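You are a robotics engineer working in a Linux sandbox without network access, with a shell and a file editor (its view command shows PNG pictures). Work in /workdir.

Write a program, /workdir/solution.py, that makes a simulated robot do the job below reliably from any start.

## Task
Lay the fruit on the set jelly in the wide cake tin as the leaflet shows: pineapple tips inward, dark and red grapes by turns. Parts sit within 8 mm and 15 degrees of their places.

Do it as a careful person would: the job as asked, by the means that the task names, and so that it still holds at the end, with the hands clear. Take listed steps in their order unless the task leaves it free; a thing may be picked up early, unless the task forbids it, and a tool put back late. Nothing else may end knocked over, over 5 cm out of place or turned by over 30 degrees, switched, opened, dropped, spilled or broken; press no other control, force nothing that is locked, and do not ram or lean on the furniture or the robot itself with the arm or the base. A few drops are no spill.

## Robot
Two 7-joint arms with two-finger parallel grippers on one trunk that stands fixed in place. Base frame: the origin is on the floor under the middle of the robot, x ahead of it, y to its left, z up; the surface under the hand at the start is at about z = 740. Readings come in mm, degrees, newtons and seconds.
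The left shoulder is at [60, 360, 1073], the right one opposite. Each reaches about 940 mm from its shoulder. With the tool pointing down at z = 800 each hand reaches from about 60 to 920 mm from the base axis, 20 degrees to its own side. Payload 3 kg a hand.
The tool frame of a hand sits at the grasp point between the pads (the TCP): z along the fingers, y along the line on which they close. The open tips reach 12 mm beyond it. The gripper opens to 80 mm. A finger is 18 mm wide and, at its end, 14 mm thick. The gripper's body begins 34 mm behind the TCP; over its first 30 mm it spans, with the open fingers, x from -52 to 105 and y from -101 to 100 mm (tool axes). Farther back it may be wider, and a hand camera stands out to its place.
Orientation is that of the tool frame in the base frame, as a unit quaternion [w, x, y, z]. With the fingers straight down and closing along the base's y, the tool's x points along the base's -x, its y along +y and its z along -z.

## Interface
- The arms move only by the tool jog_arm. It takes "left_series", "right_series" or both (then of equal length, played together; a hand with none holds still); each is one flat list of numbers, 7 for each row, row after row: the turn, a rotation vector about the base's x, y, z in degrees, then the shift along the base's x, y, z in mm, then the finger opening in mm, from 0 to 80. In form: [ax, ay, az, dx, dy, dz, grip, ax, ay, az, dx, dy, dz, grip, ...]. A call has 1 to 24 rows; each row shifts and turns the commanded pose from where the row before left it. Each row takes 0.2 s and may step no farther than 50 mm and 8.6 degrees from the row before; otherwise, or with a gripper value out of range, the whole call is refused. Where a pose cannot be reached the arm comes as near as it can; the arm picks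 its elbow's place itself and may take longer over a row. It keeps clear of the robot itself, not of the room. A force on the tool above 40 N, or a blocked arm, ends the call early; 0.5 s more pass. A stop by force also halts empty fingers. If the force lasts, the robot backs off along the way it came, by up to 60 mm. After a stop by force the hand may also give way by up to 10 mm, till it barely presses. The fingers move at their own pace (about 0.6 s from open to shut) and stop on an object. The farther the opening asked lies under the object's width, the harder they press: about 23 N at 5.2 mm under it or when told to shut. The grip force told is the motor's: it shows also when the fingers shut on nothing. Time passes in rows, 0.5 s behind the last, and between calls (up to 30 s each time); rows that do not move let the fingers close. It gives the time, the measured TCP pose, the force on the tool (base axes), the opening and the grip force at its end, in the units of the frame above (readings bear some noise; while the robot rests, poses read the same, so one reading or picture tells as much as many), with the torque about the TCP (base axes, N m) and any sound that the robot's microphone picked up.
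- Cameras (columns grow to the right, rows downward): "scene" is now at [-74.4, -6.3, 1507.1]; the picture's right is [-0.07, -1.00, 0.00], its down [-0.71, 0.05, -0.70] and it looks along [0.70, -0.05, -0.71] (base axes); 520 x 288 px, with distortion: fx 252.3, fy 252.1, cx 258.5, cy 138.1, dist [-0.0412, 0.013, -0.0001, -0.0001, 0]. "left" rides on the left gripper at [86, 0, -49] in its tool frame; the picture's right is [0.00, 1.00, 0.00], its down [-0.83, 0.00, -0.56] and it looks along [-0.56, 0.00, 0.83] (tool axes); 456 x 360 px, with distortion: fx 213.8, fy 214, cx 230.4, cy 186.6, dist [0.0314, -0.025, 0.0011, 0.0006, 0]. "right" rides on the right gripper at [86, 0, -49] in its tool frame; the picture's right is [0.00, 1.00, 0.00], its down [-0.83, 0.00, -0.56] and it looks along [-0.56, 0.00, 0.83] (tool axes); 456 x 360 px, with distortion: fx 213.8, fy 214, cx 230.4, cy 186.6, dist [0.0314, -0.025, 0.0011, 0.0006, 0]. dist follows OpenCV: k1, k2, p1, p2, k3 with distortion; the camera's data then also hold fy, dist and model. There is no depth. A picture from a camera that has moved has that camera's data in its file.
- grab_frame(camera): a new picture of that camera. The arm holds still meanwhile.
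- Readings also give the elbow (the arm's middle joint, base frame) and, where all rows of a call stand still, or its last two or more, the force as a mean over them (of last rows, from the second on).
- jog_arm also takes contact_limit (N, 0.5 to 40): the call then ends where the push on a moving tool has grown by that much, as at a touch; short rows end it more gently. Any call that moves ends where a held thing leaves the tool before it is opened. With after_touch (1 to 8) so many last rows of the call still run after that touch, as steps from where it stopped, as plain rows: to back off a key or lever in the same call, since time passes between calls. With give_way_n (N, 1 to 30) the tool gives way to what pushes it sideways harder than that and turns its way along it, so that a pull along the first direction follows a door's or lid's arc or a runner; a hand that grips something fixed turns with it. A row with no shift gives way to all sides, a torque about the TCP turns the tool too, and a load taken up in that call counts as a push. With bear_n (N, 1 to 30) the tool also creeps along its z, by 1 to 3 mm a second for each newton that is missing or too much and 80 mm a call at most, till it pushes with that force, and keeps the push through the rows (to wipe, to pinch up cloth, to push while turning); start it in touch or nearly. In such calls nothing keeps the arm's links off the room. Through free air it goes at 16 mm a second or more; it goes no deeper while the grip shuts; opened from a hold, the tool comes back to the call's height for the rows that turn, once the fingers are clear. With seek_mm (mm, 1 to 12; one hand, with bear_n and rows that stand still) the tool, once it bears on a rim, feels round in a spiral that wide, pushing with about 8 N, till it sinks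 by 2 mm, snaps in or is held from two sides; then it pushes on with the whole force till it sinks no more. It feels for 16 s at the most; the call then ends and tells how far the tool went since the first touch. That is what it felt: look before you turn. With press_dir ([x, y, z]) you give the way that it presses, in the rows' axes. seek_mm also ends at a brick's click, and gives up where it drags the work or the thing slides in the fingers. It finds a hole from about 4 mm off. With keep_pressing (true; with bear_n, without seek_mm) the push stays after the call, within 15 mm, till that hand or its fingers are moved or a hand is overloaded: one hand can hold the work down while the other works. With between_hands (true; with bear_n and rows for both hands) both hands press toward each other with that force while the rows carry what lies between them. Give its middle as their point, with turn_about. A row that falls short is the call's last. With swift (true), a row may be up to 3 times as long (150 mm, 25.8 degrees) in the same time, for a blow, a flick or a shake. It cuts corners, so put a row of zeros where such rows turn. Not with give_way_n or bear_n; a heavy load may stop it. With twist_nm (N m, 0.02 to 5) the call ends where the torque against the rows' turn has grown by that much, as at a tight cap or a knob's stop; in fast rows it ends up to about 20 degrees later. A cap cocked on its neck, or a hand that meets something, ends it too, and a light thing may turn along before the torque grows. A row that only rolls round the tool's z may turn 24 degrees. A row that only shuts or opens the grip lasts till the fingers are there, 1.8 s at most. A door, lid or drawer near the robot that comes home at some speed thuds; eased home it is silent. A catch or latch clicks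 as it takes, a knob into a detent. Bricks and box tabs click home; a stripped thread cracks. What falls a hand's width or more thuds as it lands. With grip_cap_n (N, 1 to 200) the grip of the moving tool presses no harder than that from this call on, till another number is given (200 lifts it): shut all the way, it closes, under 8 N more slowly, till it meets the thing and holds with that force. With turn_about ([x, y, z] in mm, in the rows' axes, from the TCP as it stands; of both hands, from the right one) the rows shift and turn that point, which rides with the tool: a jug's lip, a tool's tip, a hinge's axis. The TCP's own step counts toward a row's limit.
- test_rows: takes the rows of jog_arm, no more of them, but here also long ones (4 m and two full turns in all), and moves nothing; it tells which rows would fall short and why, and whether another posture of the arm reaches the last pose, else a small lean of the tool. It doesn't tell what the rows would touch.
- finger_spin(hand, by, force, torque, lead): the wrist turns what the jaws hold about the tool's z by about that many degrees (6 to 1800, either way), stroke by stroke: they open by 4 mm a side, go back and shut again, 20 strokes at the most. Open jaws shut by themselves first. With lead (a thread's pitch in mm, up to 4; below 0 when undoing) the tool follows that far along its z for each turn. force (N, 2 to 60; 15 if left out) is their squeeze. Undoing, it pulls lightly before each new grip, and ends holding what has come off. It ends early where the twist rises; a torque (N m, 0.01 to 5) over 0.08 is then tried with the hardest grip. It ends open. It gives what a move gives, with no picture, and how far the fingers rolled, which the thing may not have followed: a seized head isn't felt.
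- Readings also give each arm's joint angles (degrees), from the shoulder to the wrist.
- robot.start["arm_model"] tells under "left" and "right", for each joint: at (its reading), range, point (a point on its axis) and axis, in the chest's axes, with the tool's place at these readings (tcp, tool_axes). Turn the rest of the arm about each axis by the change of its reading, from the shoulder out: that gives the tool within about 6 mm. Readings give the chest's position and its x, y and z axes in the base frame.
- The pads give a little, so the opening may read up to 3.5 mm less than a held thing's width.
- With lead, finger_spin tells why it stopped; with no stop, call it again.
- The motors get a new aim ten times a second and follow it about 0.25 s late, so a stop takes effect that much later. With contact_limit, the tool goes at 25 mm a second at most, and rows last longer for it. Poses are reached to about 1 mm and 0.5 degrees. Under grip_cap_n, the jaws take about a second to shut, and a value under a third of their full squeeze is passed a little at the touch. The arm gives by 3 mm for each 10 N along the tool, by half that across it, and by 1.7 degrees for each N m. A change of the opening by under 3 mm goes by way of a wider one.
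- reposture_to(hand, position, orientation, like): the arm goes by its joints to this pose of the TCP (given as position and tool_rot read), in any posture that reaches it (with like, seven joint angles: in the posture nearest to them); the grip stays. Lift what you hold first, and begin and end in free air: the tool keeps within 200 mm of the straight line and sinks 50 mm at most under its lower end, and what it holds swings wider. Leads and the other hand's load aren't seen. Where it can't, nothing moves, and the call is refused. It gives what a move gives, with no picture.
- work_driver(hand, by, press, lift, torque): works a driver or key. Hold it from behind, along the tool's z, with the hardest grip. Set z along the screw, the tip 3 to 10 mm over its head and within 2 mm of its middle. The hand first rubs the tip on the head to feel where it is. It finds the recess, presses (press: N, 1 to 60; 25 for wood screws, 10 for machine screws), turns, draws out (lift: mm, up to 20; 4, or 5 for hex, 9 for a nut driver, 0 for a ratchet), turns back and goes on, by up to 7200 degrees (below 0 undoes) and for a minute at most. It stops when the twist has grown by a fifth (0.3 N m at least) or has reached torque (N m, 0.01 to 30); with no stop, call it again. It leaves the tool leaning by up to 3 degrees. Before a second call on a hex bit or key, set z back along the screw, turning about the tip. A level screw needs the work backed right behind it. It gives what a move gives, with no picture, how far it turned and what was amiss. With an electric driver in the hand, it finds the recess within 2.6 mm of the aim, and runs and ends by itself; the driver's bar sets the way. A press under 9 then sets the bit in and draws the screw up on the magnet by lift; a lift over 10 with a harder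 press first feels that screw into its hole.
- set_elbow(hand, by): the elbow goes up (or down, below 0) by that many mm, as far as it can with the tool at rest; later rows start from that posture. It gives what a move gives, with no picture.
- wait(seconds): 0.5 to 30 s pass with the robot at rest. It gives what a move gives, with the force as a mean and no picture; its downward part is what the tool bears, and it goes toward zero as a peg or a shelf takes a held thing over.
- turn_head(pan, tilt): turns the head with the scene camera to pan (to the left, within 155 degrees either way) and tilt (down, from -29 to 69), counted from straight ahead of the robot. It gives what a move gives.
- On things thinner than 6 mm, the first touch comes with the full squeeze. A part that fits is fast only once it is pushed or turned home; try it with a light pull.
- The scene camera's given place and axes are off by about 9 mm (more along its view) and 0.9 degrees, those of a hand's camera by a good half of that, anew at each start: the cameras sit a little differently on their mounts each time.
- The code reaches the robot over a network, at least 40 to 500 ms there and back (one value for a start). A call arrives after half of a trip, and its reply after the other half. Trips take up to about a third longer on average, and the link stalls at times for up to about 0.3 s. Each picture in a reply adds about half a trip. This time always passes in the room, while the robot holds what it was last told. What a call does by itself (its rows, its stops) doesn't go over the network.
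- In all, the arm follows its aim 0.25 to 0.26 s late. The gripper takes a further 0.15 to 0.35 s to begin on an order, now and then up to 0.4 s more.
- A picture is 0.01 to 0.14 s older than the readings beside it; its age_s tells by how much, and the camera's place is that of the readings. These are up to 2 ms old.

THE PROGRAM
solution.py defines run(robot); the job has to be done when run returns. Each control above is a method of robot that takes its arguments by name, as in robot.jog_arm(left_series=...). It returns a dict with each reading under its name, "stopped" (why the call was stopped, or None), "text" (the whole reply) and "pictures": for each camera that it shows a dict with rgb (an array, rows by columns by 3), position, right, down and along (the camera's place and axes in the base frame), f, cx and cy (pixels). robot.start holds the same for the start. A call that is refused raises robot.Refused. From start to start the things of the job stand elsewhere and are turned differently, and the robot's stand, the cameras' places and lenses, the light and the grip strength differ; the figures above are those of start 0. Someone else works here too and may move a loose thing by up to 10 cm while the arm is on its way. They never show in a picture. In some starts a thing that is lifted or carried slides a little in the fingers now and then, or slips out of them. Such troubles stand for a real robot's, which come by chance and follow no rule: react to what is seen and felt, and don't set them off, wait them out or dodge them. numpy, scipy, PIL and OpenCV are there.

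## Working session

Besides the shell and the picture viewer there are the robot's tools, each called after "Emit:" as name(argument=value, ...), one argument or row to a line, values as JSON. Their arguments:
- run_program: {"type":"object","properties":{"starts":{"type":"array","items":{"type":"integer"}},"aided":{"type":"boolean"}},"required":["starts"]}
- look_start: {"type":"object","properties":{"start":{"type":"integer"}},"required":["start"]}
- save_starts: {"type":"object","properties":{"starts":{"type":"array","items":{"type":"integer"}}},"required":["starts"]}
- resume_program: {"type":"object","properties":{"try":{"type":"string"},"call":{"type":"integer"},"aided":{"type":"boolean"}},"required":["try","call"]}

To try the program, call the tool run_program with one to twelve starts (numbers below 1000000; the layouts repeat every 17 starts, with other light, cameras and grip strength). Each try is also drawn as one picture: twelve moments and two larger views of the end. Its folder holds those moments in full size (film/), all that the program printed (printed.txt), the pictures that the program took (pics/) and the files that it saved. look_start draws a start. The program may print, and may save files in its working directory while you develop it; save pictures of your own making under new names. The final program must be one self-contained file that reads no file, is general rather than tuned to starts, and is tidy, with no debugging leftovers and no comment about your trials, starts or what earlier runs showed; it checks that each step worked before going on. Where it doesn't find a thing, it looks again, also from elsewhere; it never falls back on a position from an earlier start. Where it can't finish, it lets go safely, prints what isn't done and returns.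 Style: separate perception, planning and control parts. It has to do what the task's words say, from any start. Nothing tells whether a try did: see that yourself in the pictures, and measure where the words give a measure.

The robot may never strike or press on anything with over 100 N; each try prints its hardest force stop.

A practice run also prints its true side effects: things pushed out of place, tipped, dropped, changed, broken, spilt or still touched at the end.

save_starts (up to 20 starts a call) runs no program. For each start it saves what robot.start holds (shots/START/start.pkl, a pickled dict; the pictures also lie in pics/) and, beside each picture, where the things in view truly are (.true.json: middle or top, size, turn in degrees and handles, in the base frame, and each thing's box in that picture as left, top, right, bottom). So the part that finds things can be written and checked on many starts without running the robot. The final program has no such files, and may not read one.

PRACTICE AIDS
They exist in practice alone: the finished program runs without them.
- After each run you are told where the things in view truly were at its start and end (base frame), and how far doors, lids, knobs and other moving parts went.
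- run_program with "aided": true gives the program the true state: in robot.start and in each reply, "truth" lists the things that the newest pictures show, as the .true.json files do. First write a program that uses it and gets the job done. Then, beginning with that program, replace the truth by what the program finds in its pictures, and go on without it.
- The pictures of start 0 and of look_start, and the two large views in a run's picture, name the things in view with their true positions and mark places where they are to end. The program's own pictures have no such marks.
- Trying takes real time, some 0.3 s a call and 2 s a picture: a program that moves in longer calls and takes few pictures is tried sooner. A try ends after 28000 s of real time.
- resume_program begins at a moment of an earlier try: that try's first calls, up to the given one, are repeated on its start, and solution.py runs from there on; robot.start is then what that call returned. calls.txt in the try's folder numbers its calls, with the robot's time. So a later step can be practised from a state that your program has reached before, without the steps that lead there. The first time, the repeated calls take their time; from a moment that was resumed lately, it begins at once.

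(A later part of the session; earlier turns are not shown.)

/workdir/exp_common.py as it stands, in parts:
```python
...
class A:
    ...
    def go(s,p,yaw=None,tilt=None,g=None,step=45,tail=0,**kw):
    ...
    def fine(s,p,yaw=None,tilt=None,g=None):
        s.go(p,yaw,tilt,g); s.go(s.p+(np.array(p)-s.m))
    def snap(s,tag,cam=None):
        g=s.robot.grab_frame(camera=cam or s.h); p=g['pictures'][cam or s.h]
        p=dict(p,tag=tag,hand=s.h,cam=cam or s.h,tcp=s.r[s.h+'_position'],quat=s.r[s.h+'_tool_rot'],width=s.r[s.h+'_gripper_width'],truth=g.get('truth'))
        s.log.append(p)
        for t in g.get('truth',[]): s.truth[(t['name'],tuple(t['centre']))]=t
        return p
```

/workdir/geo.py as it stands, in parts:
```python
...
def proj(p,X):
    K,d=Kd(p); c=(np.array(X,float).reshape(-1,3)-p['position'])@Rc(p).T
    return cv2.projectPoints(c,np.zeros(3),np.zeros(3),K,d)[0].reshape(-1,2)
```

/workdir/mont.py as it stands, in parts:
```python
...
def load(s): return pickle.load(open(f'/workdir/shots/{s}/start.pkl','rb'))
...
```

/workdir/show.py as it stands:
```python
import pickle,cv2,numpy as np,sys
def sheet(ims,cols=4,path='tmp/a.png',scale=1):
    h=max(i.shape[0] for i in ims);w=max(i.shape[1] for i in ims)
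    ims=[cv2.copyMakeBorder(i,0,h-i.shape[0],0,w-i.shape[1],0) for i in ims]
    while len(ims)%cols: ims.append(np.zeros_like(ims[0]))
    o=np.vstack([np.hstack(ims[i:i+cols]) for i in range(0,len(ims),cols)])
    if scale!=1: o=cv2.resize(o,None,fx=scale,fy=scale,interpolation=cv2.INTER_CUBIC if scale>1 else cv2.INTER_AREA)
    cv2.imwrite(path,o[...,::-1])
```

Emit:
run_program(
  starts=[10,11,12,13,14,15,16],
  aided=true,
)

```text
start 10: the program ran to its end; ended at 83 s after 53 calls; force stops 0; side effects: none; picture: runs/009_start10/film.png
truly, at the start (base frame, mm): wide cake tin middle [647.0, 191.0, 759.0], turned -92.0 degrees; pineapple wedge middle [751.0, 431.0, 751.0], turned 49.0 degrees; kiwi round middle [437.0, 7.0, 746.0], turned 150.0 degrees; pineapple wedge middle [504.0, 377.0, 747.0], turned 123.0 degrees; kiwi round middle [430.0, -158.0, 746.0], turned 177.0 degrees; pineapple wedge middle [447.0, 339.0, 747.0], turned 73.0 degrees; kiwi round middle [546.0, -220.0, 746.0], turned 91.0 degrees; pineapple wedge middle [656.0, 485.0, 751.0], turned 67.0 degrees; kiwi round middle [595.0, -23.0, 750.0], turned -168.0 degrees; pineapple wedge middle [691.0, 650.0, 747.0], turned 38.0 degrees; kiwi round middle [662.0, -80.0, 750.0], turned 14.0 degrees; pineapple wedge middle [903.0, 468.0, 747.0], turned -167.0 degrees; kiwi round middle [822.0, -92.0, 746.0], turned -10.0 degrees; dark grape half middle [561.0, 482.0, 752.0], turned 82.0 degrees; red grape half middle [724.0, 19.0, 752.0], turned -60.0 degrees; dark grape half middle [867.0, 595.0, 748.0], turned 94.0 degrees
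truly, at the end (base frame, mm): wide cake tin middle [647.0, 191.0, 759.0], turned -92.0 degrees; kiwi round middle [430.0, -158.0, 746.0], turned 177.0 degrees; kiwi round middle [546.0, -220.0, 746.0], turned 91.0 degrees; kiwi round middle [595.0, -23.0, 750.0], turned -168.0 degrees; kiwi round middle [662.0, -80.0, 750.0], turned 14.0 degrees; red grape half middle [724.0, 19.0, 752.0], turned -60.0 degrees; red grape half middle [743.0, -128.0, 752.0], turned 128.0 degrees; red grape half middle [780.0, 36.0, 752.0], turned -106.0 degrees; steel fruit tray middle [660.0, 465.0, 745.0], turned -90.0 degrees
23

start 11: the program ran to its end; ended at 96 s after 53 calls; force stops 0; side effects: none; picture: runs/009_start11/film.png
truly, at the start (base frame, mm): wide cake tin middle [650.0, 101.0, 759.0], turned 93.0 degrees; pineapple wedge middle [595.0, 290.0, 751.0], turned 44.0 degrees; kiwi round middle [802.0, -320.0, 746.0], turned 77.0 degrees; pineapple wedge middle [376.0, 344.0, 747.0], turned 128.0 degrees; kiwi round middle [461.0, -206.0, 746.0], turned 32.0 degrees; pineapple wedge middle [761.0, 276.0, 751.0], turned 16.0 degrees; kiwi round middle [480.0, -86.0, 746.0], turned -53.0 degrees; pineapple wedge middle [534.0, 506.0, 747.0], turned 33.0 degrees; kiwi round middle [613.0, -88.0, 750.0], turned 62.0 degrees; pineapple wedge middle [452.0, 381.0, 747.0], turned -59.0 degrees; kiwi round middle [712.0, -124.0, 750.0], turned -152.0 degrees; pineapple wedge middle [820.0, 514.0, 747.0], turned 47.0 degrees; kiwi round middle [769.0, -249.0, 750.0], turned 5.0 degrees; dark grape half middle [726.0, 530.0, 748.0], turned -14.0 degrees; red grape half middle [438.0, -1.0, 748.0], turned -50.0 degrees; dark grape half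 middle [638.0, 379.0, 752.0], turned 87.0 degrees
truly, at the end (base frame, mm): wide cake tin middle [650.0, 101.0, 759.0], turned 93.0 degrees; kiwi round middle [802.0, -320.0, 746.0], turned 77.0 degrees; kiwi round middle [461.0, -206.0, 746.0], turned 32.0 degrees; pineapple wedge middle [761.0, 276.0, 751.0], turned 16.0 degrees; kiwi round middle [480.0, -86.0, 746.0], turned -53.0 degrees; kiwi round middle [613.0, -88.0, 750.0], turned 62.0 degrees; kiwi round middle [712.0, -124.0, 750.0], turned -152.0 degrees; kiwi round middle [769.0, -249.0, 750.0], turned 5.0 degrees; red grape half middle [438.0, -1.0, 748.0], turned -50.0 degrees; red grape half middle [700.0, -227.0, 752.0], turned -177.0 degrees; red grape half middle [591.0, -354.0, 748.0], turned 33.0 degrees; steel fruit tray middle [660.0, 365.0, 745.0], turned -90.0 degrees
23

start 12: the program ran to its end; ended at 79 s after 53 calls; force stops 0; side effects: none; picture: runs/009_start12/film.png
truly, at the start (base frame, mm): wide cake tin middle [655.0, 194.0, 759.0], turned -93.0 degrees; pineapple wedge middle [676.0, 413.0, 751.0], turned -173.0 degrees; kiwi round middle [632.0, -122.0, 750.0], turned 42.0 degrees; pineapple wedge middle [869.0, 535.0, 747.0], turned -53.0 degrees; kiwi round middle [554.0, -152.0, 750.0], turned -83.0 degrees; pineapple wedge middle [504.0, 470.0, 747.0], turned -102.0 degrees; kiwi round middle [755.0, -78.0, 750.0], turned -153.0 degrees; pineapple wedge middle [739.0, 406.0, 751.0], turned 81.0 degrees; kiwi round middle [852.0, -76.0, 746.0], turned 89.0 degrees; pineapple wedge middle [494.0, 611.0, 747.0], turned 45.0 degrees; kiwi round middle [448.0, -127.0, 746.0], turned 92.0 degrees; pineapple wedge middle [621.0, 639.0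, 747.0], turned -45.0 degrees; kiwi round middle [779.0, -259.0, 746.0], turned -128.0 degrees; dark grape half middle [405.0, 329.0, 748.0], turned -15.0 degrees; red grape half middle [726.0, -156.0, 752.0], turned 175.0 degrees; dark grape half middle [751.0, 474.0, 752.0], turned -106.0 degrees
truly, at the end (base frame, mm): wide cake tin middle [655.0, 194.0, 759.0], turned -93.0 degrees; kiwi round middle [632.0, -122.0, 750.0], turned 42.0 degrees; kiwi round middle [554.0, -152.0, 750.0], turned -83.0 degrees; kiwi round middle [755.0, -78.0, 750.0], turned -153.0 degrees; kiwi round middle [448.0, -127.0, 746.0], turned 92.0 degrees; kiwi round middle [779.0, -259.0, 746.0], turned -128.0 degrees; red grape half middle [431.0, 74.0, 748.0], turned 42.0 degrees; red grape half middle [513.0, -236.0, 748.0], turned 48.0 degrees; steel fruit tray middle [660.0, 465.0, 745.0], turned -90.0 degrees
23

start 13: the program ran to its end; ended at 80 s after 53 calls; force stops 0; side effects: none; picture: runs/009_start13/film.png
truly, at the start (base frame, mm): wide cake tin middle [698.0, 196.0, 759.0], turned -85.0 degrees; pineapple wedge middle [800.0, 654.0, 747.0], turned -142.0 degrees; kiwi round middle [726.0, -6.0, 750.0], turned -79.0 degrees; pineapple wedge middle [623.0, 429.0, 751.0], turned -132.0 degrees; kiwi round middle [637.0, 25.0, 750.0], turned 81.0 degrees; pineapple wedge middle [732.0, 396.0, 751.0], turned 6.0 degrees; kiwi round middle [515.0, 188.0, 746.0], turned 117.0 degrees; pineapple wedge middle [547.0, 586.0, 747.0], turned 17.0 degrees; kiwi round middle [456.0, -151.0, 746.0], turned 130.0 degrees; pineapple wedge middle [745.0, 529.0, 751.0], turned -130.0 degrees; kiwi round middle [687.0, -248.0, 746.0], turned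 71.0 degrees; pineapple wedge middle [809.0, 408.0, 751.0], turned -8.0 degrees; kiwi round middle [790.0, -66.0, 750.0], turned -11.0 degrees; dark grape half middle [712.0, 627.0, 748.0], turned 172.0 degrees; red grape half middle [624.0, -164.0, 752.0], turned -28.0 degrees; dark grape half middle [513.0, 361.0, 748.0], turned -23.0 degrees
truly, at the end (base frame, mm): wide cake tin middle [698.0, 196.0, 759.0], turned -85.0 degrees; kiwi round middle [726.0, -6.0, 750.0], turned -79.0 degrees; kiwi round middle [637.0, 25.0, 750.0], turned 81.0 degrees; kiwi round middle [515.0, 188.0, 746.0], turned 117.0 degrees; kiwi round middle [456.0, -151.0, 746.0], turned 130.0 degrees; kiwi round middle [687.0, -248.0, 746.0], turned 71.0 degrees; kiwi round middle [790.0, -66.0, 750.0], turned -11.0 degrees; red grape half middle [624.0, -164.0, 752.0], turned -28.0 degrees; red grape half middle [677.0, -84.0, 752.0], turned -176.0 degrees; steel fruit tray middle [710.0, 465.0, 745.0], turned -90.0 degrees
23

start 14: the program ran to its end; ended at 96 s after 53 calls; force stops 0; side effects: none; picture: runs/009_start14/film.png
truly, at the start (base frame, mm): wide cake tin middle [600.0, 153.0, 759.0], turned -89.0 degrees; pineapple wedge middle [427.0, 381.0, 747.0], turned -111.0 degrees; kiwi round middle [587.0, -60.0, 750.0], turned -178.0 degrees; pineapple wedge middle [410.0, 448.0, 747.0], turned -92.0 degrees; kiwi round middle [488.0, -27.0, 746.0], turned 92.0 degrees; pineapple wedge middle [878.0, 575.0, 747.0], turned -89.0 degrees; kiwi round middle [868.0, -176.0, 746.0], turned -31.0 degrees; pineapple wedge middle [849.0, 444.0, 747.0], turned 33.0 degrees; kiwi round middle [650.0, -47.0, 750.0], turned -92.0 degrees;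 pineapple wedge middle [460.0, 512.0, 747.0], turned -146.0 degrees; kiwi round middle [727.0, -127.0, 750.0], turned -3.0 degrees; pineapple wedge middle [773.0, 426.0, 751.0], turned -180.0 degrees; kiwi round middle [642.0, -147.0, 750.0], turned -69.0 degrees; dark grape half middle [552.0, 377.0, 752.0], turned -106.0 degrees; red grape half middle [534.0, -199.0, 752.0], turned 108.0 degrees; dark grape half middle [866.0, 382.0, 748.0], turned -22.0 degrees
truly, at the end (base frame, mm): wide cake tin middle [600.0, 153.0, 759.0], turned -89.0 degrees; kiwi round middle [587.0, -60.0, 750.0], turned -178.0 degrees; kiwi round middle [488.0, -27.0, 746.0], turned 92.0 degrees; kiwi round middle [868.0, -176.0, 746.0], turned -31.0 degrees; kiwi round middle [650.0, -47.0, 750.0], turned -92.0 degrees; kiwi round middle [727.0, -127.0, 750.0], turned -3.0 degrees; kiwi round middle [642.0, -147.0, 750.0], turned -69.0 degrees; red grape half middle [534.0, -199.0, 752.0], turned 108.0 degrees; red grape half middle [576.0, -207.0, 752.0], turned 141.0 degrees; red grape half middle [825.0, -289.0, 748.0], turned -116.0 degrees; steel fruit tray middle [660.0, 415.0, 745.0], turned -90.0 degrees
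23

start 15: the program ran to its end; ended at 96 s after 53 calls; force stops 0; side effects: none; picture: runs/009_start15/film.png
truly, at the start (base frame, mm): wide cake tin middle [660.0, 210.0, 759.0], turned -89.0 degrees; pineapple wedge middle [764.0, 539.0, 751.0], turned 67.0 degrees; kiwi round middle [690.0, -233.0, 746.0], turned 96.0 degrees; pineapple wedge middle [657.0, 483.0, 751.0], turned 80.0 degrees; kiwi round middle [497.0, -174.0, 746.0], turned -138.0 degrees; pineapple wedge middle [537.0, 633.0, 747.0], turned 121.0 degrees; kiwi round middle [418.0, 69.0, 746.0], turned 168.0 degrees; pineapple wedge middle [914.0, 529.0, 747.0], turned -144.0 degrees; kiwi round middle [739.0, -72.0, 750.0], turned -49.0 degrees; pineapple wedge middle [437.0, 378.0, 747.0], turned -6.0 degrees; kiwi round middle [620.0, -252.0, 746.0], turned -22.0 degrees; pineapple wedge middle [449.0, 261.0, 747.0], turned 174.0 degrees; kiwi round middle [591.0, -81.0, 750.0], turned 10.0 degrees; dark grape half middle [710.0, 475.0, 752.0], turned -10.0 degrees; red grape half middle [814.0, -112.0, 748.0], turned -70.0 degrees; dark grape half middle [788.0, 616.0, 748.0], turned -10.0 degrees
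truly, at the end (base frame, mm): wide cake tin middle [660.0, 210.0, 759.0], turned -89.0 degrees; kiwi round middle [497.0, -174.0, 746.0], turned -138.0 degrees; kiwi round middle [418.0, 69.0, 746.0], turned 168.0 degrees; kiwi round middle [739.0, -72.0, 750.0], turned -49.0 degrees; kiwi round middle [620.0, -252.0, 746.0], turned -22.0 degrees; kiwi round middle [591.0, -81.0, 750.0], turned 10.0 degrees; red grape half middle [814.0, -112.0, 748.0], turned -70.0 degrees; red grape half middle [441.0, -51.0, 748.0], turned 19.0 degrees; steel fruit tray middle [660.0, 465.0, 745.0], turned -90.0 degrees
23

start 16: the program ran to its end; ended at 98 s after 53 calls; force stops 0; side effects: none; picture: runs/009_start16/film.png
truly, at the start (base frame, mm): wide cake tin middle [628.0, 147.0, 759.0], turned -90.0 degrees; pineapple wedge middle [372.0, 395.0, 747.0], turned -67.0 degrees; kiwi round middle [553.0, -112.0, 750.0], turned 92.0 degrees; pineapple wedge middle [626.0, 364.0, 751.0], turned -138.0 degrees; kiwi round middle [683.0, -166.0, 750.0], turned -23.0 degrees; pineapple wedge middle [854.0, 437.0, 747.0], turned 71.0 degrees; kiwi round middle [677.0, -61.0, 750.0], turned 102.0 degrees; pineapple wedge middle [483.0, 337.0, 747.0], turned 123.0 degrees; kiwi round middle [452.0, 26.0, 746.0], turned 86.0 degrees; pineapple wedge middle [594.0, 601.0, 747.0], turned -120.0 degrees; kiwi round middle [662.0, -312.0, 746.0], turned 25.0 degrees; pineapple wedge middle [475.0, 403.0, 747.0], turned 145.0 degrees; kiwi round middle [391.0, -113.0, 746.0], turned -50.0 degrees; dark grape half middle [736.0, 398.0, 752.0], turned 61.0 degrees; red grape half middle [456.0, -89.0, 748.0], turned 50.0 degrees; dark grape half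 middle [554.0, 479.0, 752.0], turned 37.0 degrees
truly, at the end (base frame, mm): wide cake tin middle [628.0, 147.0, 759.0], turned -90.0 degrees; kiwi round middle [553.0, -112.0, 750.0], turned 92.0 degrees; kiwi round middle [683.0, -166.0, 750.0], turned -23.0 degrees; kiwi round middle [677.0, -61.0, 750.0], turned 102.0 degrees; kiwi round middle [452.0, 26.0, 746.0], turned 86.0 degrees; kiwi round middle [662.0, -312.0, 746.0], turned 25.0 degrees; kiwi round middle [391.0, -113.0, 746.0], turned -50.0 degrees; red grape half middle [456.0, -89.0, 748.0], turned 50.0 degrees; red grape half middle [738.0, -163.0, 752.0], turned 6.0 degrees; dark grape half middle [705.0, 332.0, 752.0], turned -89.0 degrees; red grape half middle [863.0, -261.0, 748.0], turned 86.0 degrees; steel fruit tray middle [660.0, 415.0, 745.0], turned -90.0 degrees
23
```

```bash
cd /workdir; cat > data.py <<'E'
import pickle,glob
def data(s): return pickle.load(open(sorted(glob.glob(f'/workdir/runs/00[789]_start{s}/data.pkl'))[0],'rb'))
E
python3 -c "
from data import *
import numpy as np
sz={}
for s in range(17):
    D=data(s); o=[]
    for t in D['truth']:
        sz[t['name']]=t['size']; c=t['centre']
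        if t['name'][:4] in('wide','cake','stee','hull'): o.append((t['name'][:4],int(c[0]),int(c[1]),int(t['yaw'])))
    far=[(t['name'][:4],int(t['centre'][0]),int(t['centre'][1]),int(d)) for t in D['truth'] if t['name'][:4] not in('wide','cake','stee') for d in [min(np.hypot(t['centre'][0]-60,t['centre'][1]-y) for y in (360,-360))] if d>785]
    print(s,len(D['truth']),o,far)
print(sz)
"
```

```text
0 20 [('wide', 636, 98, -6), ('hull', 929, 390, -154), ('wide', 576, 110, -7)] [('kiwi', 825, -5, 843), ('pine', 819, 117, 796), ('red ', 838, -232, 788), ('dark', 880, 279, 823), ('hull', 929, 390, 869)]
1 22 [('wide', 635, 150, -90), ('hull', 887, 478, -87), ('stee', 660, -115, -90), ('stee', 660, 415, -90), ('cake', 921, 138, -89)] [('dark', 904, 418, 845), ('hull', 887, 478, 835)]
2 23 [('wide', 652, 103, -87), ('hull', 674, 516, -60), ('stee', 660, 365, -90), ('cake', 919, 111, -92), ('stee', 660, -165, -90)] [('kiwi', 868, -184, 826), ('dark', 909, 381, 849)]
3 23 [('wide', 650, 310, -92), ('hull', 748, 598, -52), ('cake', 927, 300, -89), ('stee', 660, 35, -90), ('stee', 660, 565, -90)] [('dark', 868, 583, 838), ('red ', 844, -4, 861)]
4 23 [('wide', 640, 160, -94), ('hull', 663, 591, 118), ('stee', 660, -115, -90), ('stee', 660, 415, -90), ('cake', 922, 170, -89)] []
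5 20 [('wide', 664, 205, -87), ('hull', 821, 567, -155)] [('pine', 894, 499, 845), ('kiwi', 838, -92, 822), ('hull', 821, 567, 788)]
6 23 [('wide', 604, 57, -90), ('hull', 767, 314, 73), ('stee', 660, 315, -90), ('cake', 915, 51, -90), ('stee', 660, -215, -90)] [('pine', 912, 299, 854)]
7 23 [('wide', 641, 58, -92), ('stee', 660, 315, -90), ('hull', 860, 463, 103), ('cake', 910, 50, -90), ('stee', 660, -215, -90)] [('hull', 860, 463, 806)]
8 23 [('wide', 659, 84, -90), ('hull', 887, 443, 97), ('stee', 660, 365, -90), ('cake', 919, 113, -89), ('stee', 660, -165, -90)] [('pine', 857, 505, 810), ('kiwi', 919, -171, 879), ('hull', 887, 443, 831)]
9 23 [('wide', 625, 88, -90), ('hull', 859, 381, 102), ('stee', 660, -165, -90), ('stee', 660, 365, -90), ('cake', 910, 100, -90)] [('kiwi', 887, -174, 847), ('pine', 863, 536, 822), ('hull', 859, 381, 799)]
10 23 [('wide', 647, 191, -92), ('hull', 562, 543, 93), ('stee', 660, 465, -90), ('cake', 910, 200, -90), ('stee', 660, -65, -90)] [('pine', 903, 468, 849), ('kiwi', 822, -92, 807), ('dark', 867, 595, 840), ('dark', 882, 638, 867), ('red ', 780, 36, 789)]
11 23 [('wide', 650, 101, 93), ('hull', 712, 349, -21), ('stee', 660, -165, -90), ('stee', 660, 365, -90), ('cake', 925, 113, -89)] []
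12 23 [('wide', 655, 194, -93), ('hull', 571, 434, -141), ('cake', 916, 217, -90), ('stee', 660, 465, -90), ('stee', 660, -65, -90)] [('pine', 869, 535, 827), ('kiwi', 852, -76, 841)]
13 23 [('wide', 698, 196, -85), ('hull', 886, 604, 57), ('stee', 710, -65, -90), ('stee', 710, 465, -90), ('cake', 977, 193, -90)] [('pine', 800, 654, 796), ('kiwi', 790, -66, 786), ('hull', 886, 604, 861)]
14 23 [('wide', 600, 153, -89), ('hull', 919, 427, 180), ('stee', 660, 415, -90), ('stee', 660, -115, -90), ('cake', 923, 114, -88)] [('pine', 878, 575, 845), ('kiwi', 868, -176, 828), ('pine', 849, 444, 793), ('dark', 866, 382, 806), ('hull', 919, 427, 861)]
15 23 [('wide', 660, 210, -89), ('hull', 633, 542, 38), ('stee', 660, -65, -90), ('stee', 660, 465, -90), ('cake', 922, 171, -92)] [('pine', 914, 529, 870), ('red ', 814, -112, 793)]
16 23 [('wide', 628, 147, -90), ('hull', 691, 622, 6), ('stee', 660, 415, -90), ('cake', 923, 173, -92), ('stee', 660, -115, -90)] [('pine', 854, 437, 797), ('red ', 863, -261, 809)]
{'wide cake tin': [236.0, 236.0, 38.0], 'pineapple wedge': [38.0, 29.0, 15.0], 'kiwi round': [42.0, 42.0, 12.0], 'dark grape half': [21.0, 21.0, 16.0], 'red grape half': [21.0, 21.0, 16.0], 'hulled strawberry': [36.0, 36.0, 38.0], 'steel fruit tray': [230.0, 280.0, 11.0], 'cake leaflet': [420.0, 193.0, 265.0]}
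```

```bash
cd /workdir
cat exp_common.py > solution.py; cat >> solution.py <<'E'
def run(robot):
    log=[];truth={}
    L=A(robot,'left',log,truth);R=A(robot,'right',log,truth)
    L.go([520,260,950]); R.go([520,-150,1044],90,56); R.fine([520,-60,1044])
    def sn():
        p=R.snap('hand'); p['other']=(L.r['left_position'],L.r['left_tool_rot'],L.r['left_gripper_width'],L.r['left_joint angles'])
    for yaw in (0,-90,-180):
        L.fine([520,110,950],yaw,0,50); sn()
    L.fine([520,110,1000],-90,0,50)
    R.fine([520,40,1044-30]); L.fine([520,100,975],-90,0,50); R.r=L.r
    R.go([520,-60,1044]); 
    L.fine([520,110,1010],-90,0,50); R.fine([520,30,1010],90,56); sn()
    R.go([520,-60,1044])
    L.fine([520,110,1000],-90,88,50); sn()
    L.go([520,260,1000],-90,0,50);L.fine([520,300,900],0,0,50); sn()
    pickle.dump(dict(log=log),open('data.pkl','wb'))
E
python3 - <<'E'
s=open('/workdir/solution.py').read()
s=s.replace("""    L.fine([520,110,1000],-90,0,50)
    R.fine([520,40,1044-30]); L.fine([520,100,975],-90,0,50); R.r=L.r
    R.go([520,-60,1044]); 
    L.fine([520,110,1010],-90,0,50); R.fine([520,30,1010],90,56); sn()
    R.go([520,-60,1044])
""","""    L.fine([520,110,1010],-90,0,50); R.fine([520,10,1040],90,56); sn()
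    R.fine([520,-60,1044])
""")
open('/workdir/solution.py','w').write(s)
E
```

```text
(no output)
```

Emit:
run_program(
  starts=[0],
  aided=true,
)

```text
start 0: the program ran to its end; ended at 41 s after 27 calls; force stops 0; side effects: none; picture: runs/010_start0/film.png
truly, at the start (base frame, mm): wide cake tin middle [636.0, 98.0, 759.0], turned -6.0 degrees; pineapple wedge middle [750.0, 385.0, 751.0], turned -155.0 degrees; kiwi round middle [720.0, -311.0, 746.0], turned -96.0 degrees; pineapple wedge middle [675.0, 350.0, 751.0], turned -84.0 degrees; kiwi round middle [838.0, -361.0, 746.0], turned 66.0 degrees; pineapple wedge middle [837.0, 376.0, 751.0], turned 42.0 degrees; kiwi round middle [628.0, -345.0, 746.0], turned -127.0 degrees; pineapple wedge middle [523.0, 287.0, 747.0], turned 87.0 degrees; kiwi round middle [825.0, -5.0, 746.0], turned 113.0 degrees; pineapple wedge middle [819.0, 117.0, 747.0], turned -96.0 degrees; kiwi round middle [666.0, -181.0, 750.0], turned -72.0 degrees; pineapple wedge middle [762.0, 533.0, 747.0], turned 23.0 degrees; kiwi round middle [586.0, -212.0, 746.0], turned -131.0 degrees; dark grape half middle [576.0, 313.0, 748.0], turned 6.0 degrees; red grape half middle [838.0, -232.0, 752.0], turned -1.0 degrees; dark grape half middle [880.0, 279.0, 752.0], turned 65.0 degrees
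truly, at the end (base frame, mm): wide cake tin middle [636.0, 98.0, 759.0], turned -6.0 degrees; pineapple wedge middle [750.0, 385.0, 751.0], turned -155.0 degrees; kiwi round middle [720.0, -311.0, 746.0], turned -96.0 degrees; pineapple wedge middle [675.0, 350.0, 751.0], turned -84.0 degrees; kiwi round middle [838.0, -361.0, 746.0], turned 66.0 degrees; pineapple wedge middle [837.0, 376.0, 751.0], turned 42.0 degrees; kiwi round middle [628.0, -345.0, 746.0], turned -127.0 degrees; pineapple wedge middle [523.0, 287.0, 747.0], turned 87.0 degrees; kiwi round middle [825.0, -5.0, 746.0], turned 113.0 degrees; pineapple wedge middle [819.0, 117.0, 747.0], turned -96.0 degrees; kiwi round middle [666.0, -181.0, 750.0], turned -72.0 degrees; pineapple wedge middle [762.0, 533.0, 747.0], turned 23.0 degrees; kiwi round middle [586.0, -212.0, 746.0], turned -131.0 degrees; dark grape half middle [576.0, 313.0, 748.0], turned 6.0 degrees; red grape half middle [838.0, -232.0, 752.0], turned -1.0 degrees; dark grape half middle [880.0, 279.0, 752.0], turned 65.0 degrees
```

```bash
cd /workdir; cat > handv.py <<'E'
from show import *; from geo import *; import glob
from scipy.spatial.transform import Rotation as Rot
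D=pickle.load(open(sorted(glob.glob('runs/010*/data.pkl'))[-1],'rb'))['log']
def view(p,ax,au,av,S,off=0,step=20):
    t,q=p['other'][:2]; R=Rot.from_quat([*q[1:],q[0]]).as_matrix()
    U,V=np.meshgrid(np.arange(au[0],au[1],1/S),np.arange(av[0],av[1],1/S))
    P=np.full(U.shape+(3,),float(off)); P[...,ax[0]]=U; P[...,ax[1]]=V
    uv=proj(p,P.reshape(-1,3)@R.T+t).reshape(U.shape+(2,)).astype(np.float32)
    im=cv2.remap(p['rgb'],uv[...,0],uv[...,1],cv2.INTER_CUBIC); im=(255*(im/255.)**0.7).astype(np.uint8)
    for u in range(au[0],au[1],step):
        x=int((u-au[0])*S); im[::3,x]=(255,255,0); cv2.putText(im,str(u),(x+1,10),0,.33,(255,255,0))
    for v in range(av[0],av[1],step):
        y=int((v-av[0])*S); im[y,::3]=(255,255,0); cv2.putText(im,str(v),(1,y+10),0,.33,(255,255,0))
    return im
sheet([view(D[0],(0,2),(-140,140),(-260,40),2),view(D[1],(1,2),(-140,140),(-260,40),2),view(D[2],(0,2),(-140,140),(-260,40),2),view(D[3],(1,2),(-70,70),(-100,40),4,step=10),view(D[4],(1,0),(-140,140),(-140,140),2,-49),view(D[5],(0,2),(-280,280),(-500,100),1,step=40)],3)
E
python3 handv.py
```

```text
(no output)
```

View /workdir/tmp/a.png

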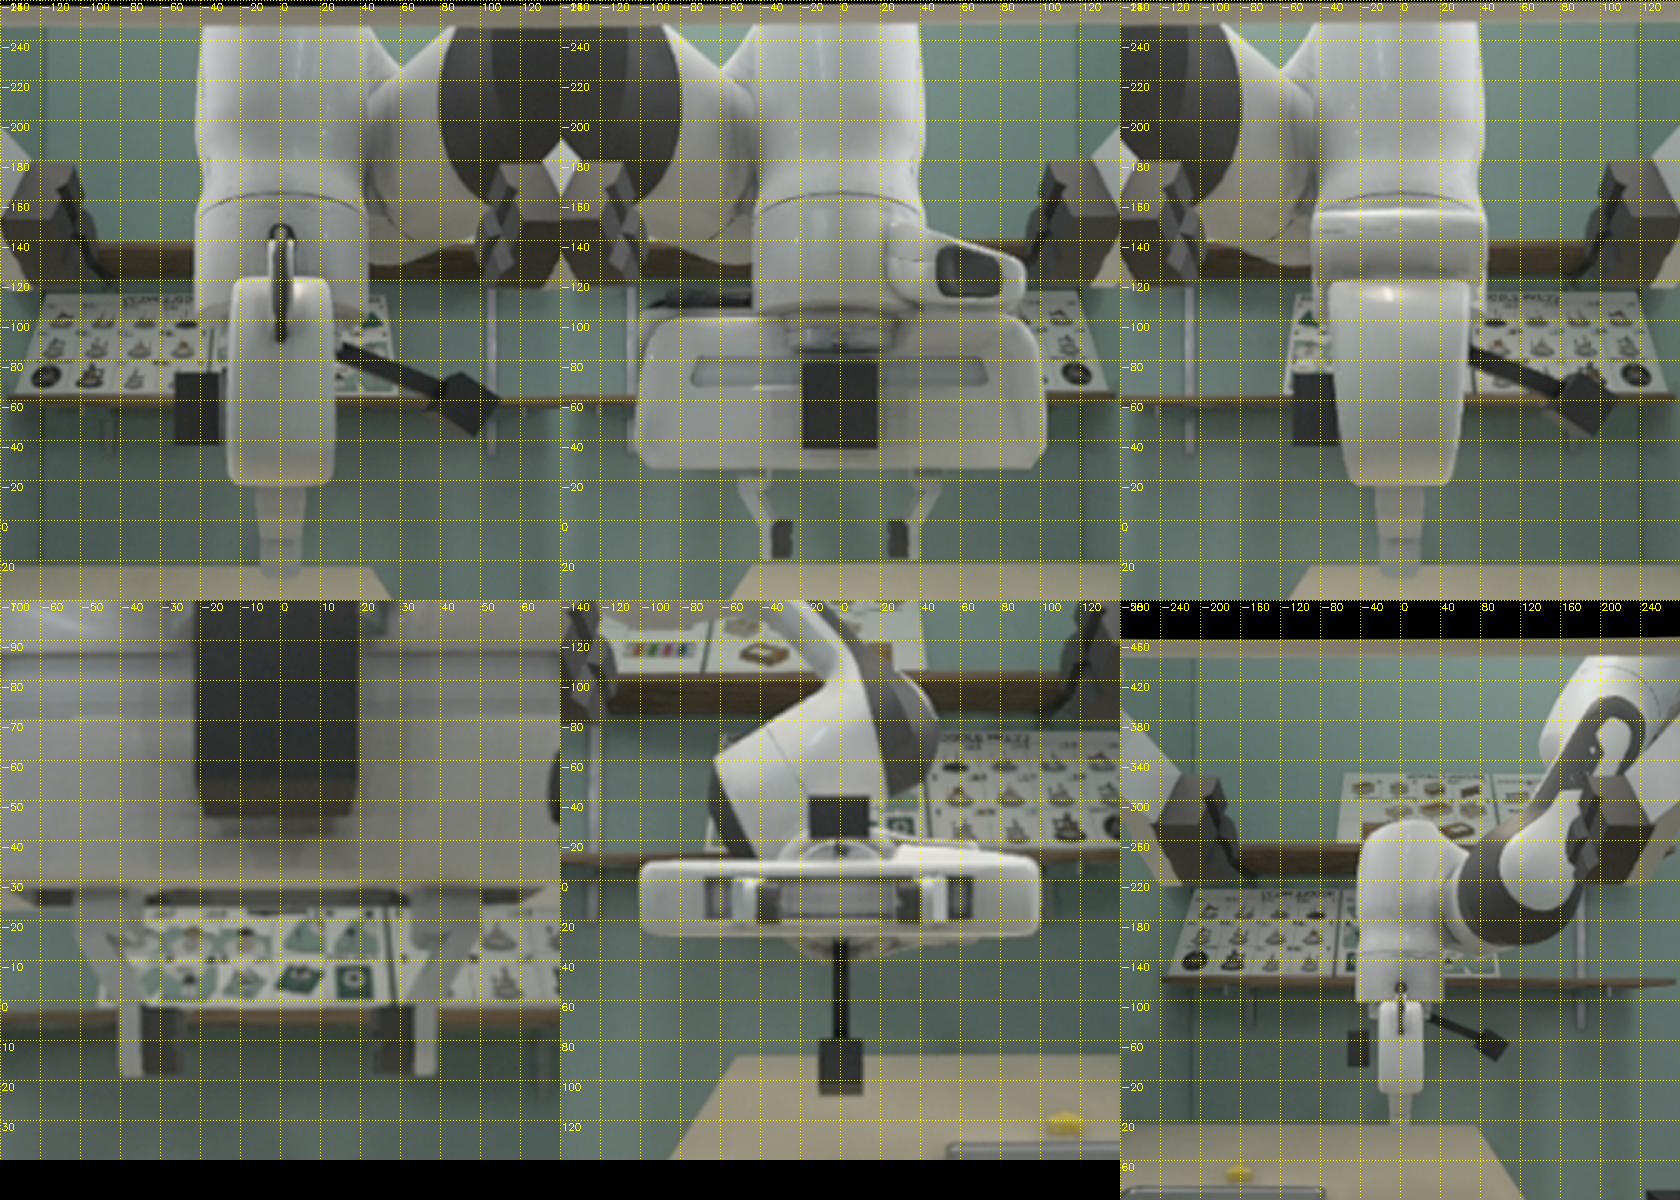

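```bash
cd /workdir
cat > col.py <<'E'
from data import *; from geo import *; from show import sheet
import numpy as np
cols={'pine':(255,200,0),'kiwi':(0,200,0),'dark':(120,60,255),'red ':(255,120,120),'hull':(255,0,0)}
img=np.zeros((800,800,3),np.uint8); img2=np.zeros((800,800,3),np.uint8)
crops=[]
def feat(rgb,ref):
    l=np.log(rgb.astype(np.float32)+6)-ref
    return l[...,0]-l[...,1], (l[...,0]+l[...,1])/2-l[...,2], l.mean(-1)
def put(im,a,b,c,sa,sb,oa,ob):
    im[np.clip(ob-b*sb,0,799).astype(int),np.clip(oa+a*sa,0,799).astype(int)]=c
rng=np.random.default_rng(0)
for s in range(17):
    D=data(s); tin=[t for t in D['truth'] if 'tin' in t['name']][0]['centre']
    for h in ('left','right'):
        P=[p for p in D['log'] if p['cam']==h and p['tag'] in('survey','calib')]
        sv=P[1]['rgb'][90:230].reshape(-1,3); ref=np.log(np.median(sv,0)+6)
        if s<17: print(s,h[0],np.median(sv,0).astype(int),end=' | ')
        for p in P[2:]:
            A,B,Lm=feat(p['rgb'],ref)
            bg=np.ones(A.shape,np.uint8)
            for t in D['truth']:
                k=t['name'][:4]
                if k not in cols: continue
                c=np.array(t['centre']); d=(c-p['position'])@np.array(p['along'])
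                if d<50: continue
                u,v=proj(p,c)[0]; r=t['size'][0]/2*214/d
                if abs(u)<2000 and abs(v)<2000: cv2.circle(bg,(int(u),int(v)),int(r*1.6+12*214/d),0,-1)
            uu,vv=np.meshgrid(np.arange(456),np.arange(235)); X=onz(p,np.c_[uu.ravel(),vv.ravel()],740)
            ok=((abs(X[:,0]-tin[0]+40)<190)&(abs(X[:,1]-tin[1])<520)).reshape(235,456)
            i=rng.random(ok.shape)<0.03
            m=ok&i&(bg[:235]>0); put(img,A[:235][m],B[:235][m],(130,130,130),300,250,300,550); put(img2,B[:235][m],Lm[:235][m],(130,130,130),250,250,250,250)
            m=ok&i&(bg[:235]==0); put(img,A[:235][m],B[:235][m],np.clip(p['rgb'][:235][m]*1.5,0,255),300,250,300,550); put(img2,B[:235][m],Lm[:235][m],np.clip(p['rgb'][:235][m]*1.5+20,0,255),250,250,250,250)
for im,o,sc in((img,(300,550),(300,250)),(img2,(250,250),(250,250))):
    for k in np.arange(-3,3,.5):
        x=int(o[0]+k*sc[0]);y=int(o[1]-k*sc[1])
        if 0<=x<800: im[::4,x]=255; cv2.putText(im,str(k),(x,12),0,.4,(255,255,255))
        if 0<=y<800: im[y,::4]=255; cv2.putText(im,str(k),(0,y),0,.4,(255,255,255))
sheet([img,img2],2)
E
python3 col.py
```

```text
0 l [146 132 107] | 0 r [129 122 100] | 1 l [140 127 104] | 1 r [143 133 110] | 2 l [150 126  91] | 2 r [128 115  92] | 3 l [132 119  94] | 3 r [127 114  92] | 4 l [126 116  94] | 4 r [130 135 119] | 5 l [134 120  96] | 5 r [122 112  91] | 6 l [124 111  87] | 6 r [119 107  87] | 7 l [136 120  94] | 7 r [118 108  90] | 8 l [151 136 109] | 8 r [125 116  96] | 9 l [119 110  89] | 9 r [134 125 103] | 10 l [118 102  79] | 10 r [146 132 105] | 11 l [121 110  90] | 11 r [122 114  93] | 12 l [126 113  91] | 12 r [133 121  97] | 13 l [128 118  97] | 13 r [135 112  87] | 14 l [125 115  93] | 14 r [148 137 111] | 15 l [107  98  80] | 15 r [143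 123  97] | 16 l [115 106  85] | 16 r [158 141 116] | 
```

View /workdir/tmp/a.png

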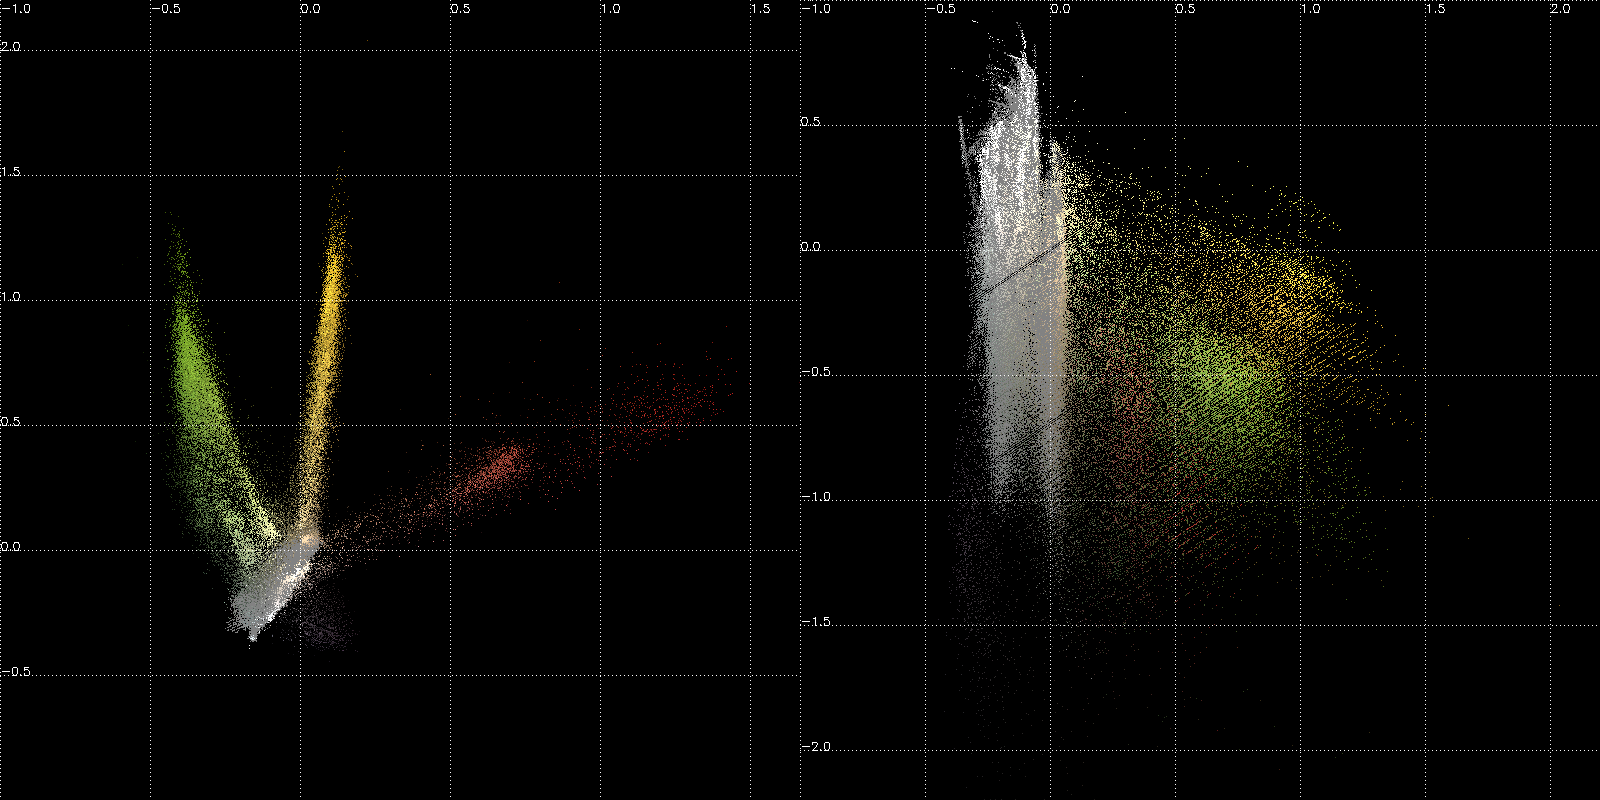

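```bash
cd /workdir; cat exp_common.py > solution.py; cat >> solution.py <<'E'
def run(robot):
    log=[];truth={}
    L=A(robot,'left',log,truth);R=A(robot,'right',log,truth)
    R.go([520,-150,1044],90,56); R.fine([520,0,1044])
    T=np.array([628,147.])
    jobs=[('straw',(691,622,740),0,36,(0,0),0,756),
          ('wedgeL',(594,601,740),-120+90,38,(0,0),0,756),
          ('wedgeW',(483,337,740),123-180,29,(0,0),0,756),
          ('kiwi',(452,26,740),0,42,(0,-72),0,756),
          ('grape',(554,479,744),0,21,(0,-72),0,768)]
    for name,c,yaw,w,o,pyaw,pz in jobs:
        if name=='wedgeL': o=(0,75)
        if name=='wedgeW': o=(75,0)
        if name=='kiwi':
            R.go([450,-350,1044])
        L.go([c[0],c[1],950],yaw,0,w+14); L.fine([c[0],c[1],c[2]+65]); L.snap(name+' hover')
        L.fine([c[0],c[1],c[2]+14.5]); L.snap(name+' low')
        r=L.go(L.p,g=0,tail=6,grip_cap_n=5); a=(r['left_gripper_width'],r['left_grasp_force'])
        r=L.go([c[0],c[1],860],step=25); L.snap(name+' held')
        print(name,a,r['left_gripper_width'],r['left_grasp_force'],r['stopped'])
        if name=='kiwi': L.go([520,200,1000]); R.fine([520,0,1044])
        L.go([520,200,1000],-90); L.fine([520,90,1015]); p=R.snap('side'); p['other']=(L.r['left_position'],L.r['left_tool_rot'])
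        L.go([520,200,1000],-90); R.go([450,-350,1044])
        L.go([*(T+o),880],pyaw); L.fine([*(T+o),pz+45]); L.snap(name+' over')
        L.go(L.p-[0,0,22],step=10)
        r=L.go(L.p-[0,0,12],step=2,contact_limit=1.5); print('  touch',L.m,r['left_force'],r['left_gripper_width'],str(r['stopped'])[:40])
        r=L.go(L.p,g=r['left_gripper_width']+5,tail=3); print('  open',r['left_gripper_width'])
        L.go(L.p+[0,0,70],step=15); p=L.snap(name+' done')
        print('  ',[(t['name'][:5],t['centre'],t['yaw'],t['tilt']) for t in p['truth'] if np.hypot(*(t['centre'][:2]-T))<110])
        L.go([520,300,950]); R.fine([520,0,1044])
    R.go([450,-350,1044])
    # wall probe
    L.go([628-72,147,850],90,0,46); L.fine([628-72,147,771]); r=L.go(L.p-[14,0,0],step=1,contact_limit=1.2); print('wall',L.m,r['left_force'],str(r['stopped'])[:40])
    L.go(L.p+[5,0,0]); L.go(L.p+[0,0,120]);p=L.snap('end'); print(p['truth'][0]['centre'])
    pickle.dump(dict(log=log),open('data.pkl','wb'))
E
```

```text
(no output)
```

Emit:
run_program(
  starts=[16],
  aided=true,
)

```text
start 16: the program ran to its end; ended at 259 s after 155 calls; force stops 1, the hardest at 40 N; side effects: none; picture: runs/011_start16/film.png
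truly, at the start (base frame, mm): wide cake tin middle [628.0, 147.0, 759.0], turned -90.0 degrees; pineapple wedge middle [372.0, 395.0, 747.0], turned -67.0 degrees; kiwi round middle [553.0, -112.0, 750.0], turned 92.0 degrees; pineapple wedge middle [626.0, 364.0, 751.0], turned -138.0 degrees; kiwi round middle [683.0, -166.0, 750.0], turned -23.0 degrees; pineapple wedge middle [854.0, 437.0, 747.0], turned 71.0 degrees; kiwi round middle [677.0, -61.0, 750.0], turned 102.0 degrees; pineapple wedge middle [483.0, 337.0, 747.0], turned 123.0 degrees; kiwi round middle [452.0, 26.0, 746.0], turned 86.0 degrees; pineapple wedge middle [594.0, 601.0, 747.0], turned -120.0 degrees; kiwi round middle [662.0, -312.0, 746.0], turned 25.0 degrees; pineapple wedge middle [475.0, 403.0, 747.0], turned 145.0 degrees; kiwi round middle [391.0, -113.0, 746.0], turned -50.0 degrees; dark grape half middle [736.0, 398.0, 752.0], turned 61.0 degrees; red grape half middle [456.0, -89.0, 748.0], turned 50.0 degrees; dark grape half middle [554.0, 479.0, 752.0], turned 37.0 degrees
truly, at the end (base frame, mm): wide cake tin middle [628.0, 147.0, 759.0], turned -90.0 degrees; pineapple wedge middle [372.0, 395.0, 747.0], turned -67.0 degrees; kiwi round middle [553.0, -112.0, 750.0], turned 92.0 degrees; pineapple wedge middle [626.0, 364.0, 751.0], turned -138.0 degrees; kiwi round middle [683.0, -166.0, 750.0], turned -23.0 degrees; pineapple wedge middle [854.0, 437.0, 747.0], turned 71.0 degrees; kiwi round middle [677.0, -61.0, 750.0], turned 102.0 degrees; pineapple wedge middle [704.0, 146.0, 763.0], turned 179.0 degrees; kiwi round middle [627.0, 75.0, 762.0], turned 86.0 degrees; pineapple wedge middle [628.0, 223.0, 763.0], turned -90.0 degrees; kiwi round middle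 [662.0, -312.0, 746.0], turned 25.0 degrees; pineapple wedge middle [475.0, 403.0, 747.0], turned 145.0 degrees; kiwi round middle [391.0, -113.0, 746.0], turned -50.0 degrees; dark grape half middle [736.0, 398.0, 752.0], turned 61.0 degrees; red grape half middle [456.0, -89.0, 748.0], turned 50.0 degrees; dark grape half middle [629.0, 75.0, 776.0], turned 38.0 degrees
short left [691. 622. 754.] 0 0 [691.  620.6 752.5] stopped in row 2 (left hand): the force on the tool passed its limit at 40 N (the readings are from after the stop); the commanded pose is now the mea
straw (33.1, 4.0) 33.1 3.8 None
  touch [627.8 146.6 770.4] [0.3, 0.0, 0.5] 33.1 stopped in row 6 (left hand): the force 
  open 38.3
   [('wide ', [628.0, 147.0, 759.0], -90.0, 0)]
wedgeL (37.8, 5.5) 37.8 5.6 None
  touch [629.3 222.9 770.6] [0.3, -0.5, 0.0] 37.8 stopped in row 6 (left hand): the force 
  open 42.7
   [('wide ', [628.0, 147.0, 759.0], -90.0, 0), ('pinea', [628.0, 223.0, 763.0], -90.0, 0)]
wedgeW (26.6, 4.6) 26.6 4.6 None
  touch [704.3 146.  769.6] [0.0, -0.1, 1.4] 26.3 stopped in row 6 (left hand): the force 
  open 31.2
   [('wide ', [628.0, 147.0, 759.0], -90.0, 0), ('pinea', [704.0, 146.0, 763.0], 179.0, 0), ('pinea', [628.0, 223.0, 763.0], -90.0, 0)]
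kiwi (40.1, 6.7) 40.1 6.8 None
  touch [627.7  75.4 770.5] [0.6, 0.1, -0.3] 40.4 stopped in row 6 (left hand): the force 
  open 45.4
   [('wide ', [628.0, 147.0, 759.0], -90.0, 0), ('pinea', [704.0, 146.0, 763.0], 179.0, 0), ('kiwi ', [627.0, 75.0, 762.0], 86.0, 0), ('pinea', [628.0, 223.0, 763.0], -90.0, 0)]
grape (19.3, 4.9) 19.3 4.5 None
  touch [629.   74.7 781.7] [-0.1, -0.7, 1.2] 19.3 stopped in row 6 (left hand): the force 
  open 24.1
   [('wide ', [628.0, 147.0, 759.0], -90.0, 0), ('pinea', [704.0, 146.0, 763.0], 179.0, 0), ('kiwi ', [627.0, 75.0, 762.0], 86.0, 0), ('pinea', [628.0, 223.0, 763.0], -90.0, 0), ('dark ', [629.0, 75.0, 776.0], 38.0, 0)]
wall [553.5 145.7 771.4] [-0.1, 0.5, 0.2] stopped in row 5 (left hand): the force 
[628.0, 147.0, 759.0]
```

```bash
cd /workdir; cat > handv2.py <<'E'
exec(open('handv.py').read().split("sheet([view")[0].replace('010*','011*'))
S=[p for p in D if p['tag']=='side']
a=[view(p,(1,2),(-40,40),(-40,30),4,step=10) for p in S]
b=[cv2.resize(p['rgb'][140:360,100:350],(320,280),interpolation=cv2.INTER_CUBIC) for p in D if p['tag'].endswith('held')]
c=[cv2.resize(p['rgb'],(320,253),interpolation=cv2.INTER_AREA) for p in D if p['tag'].endswith('done')]
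sheet(a+b+c,5)
E
python3 handv2.py
```

```text
(no output)
```

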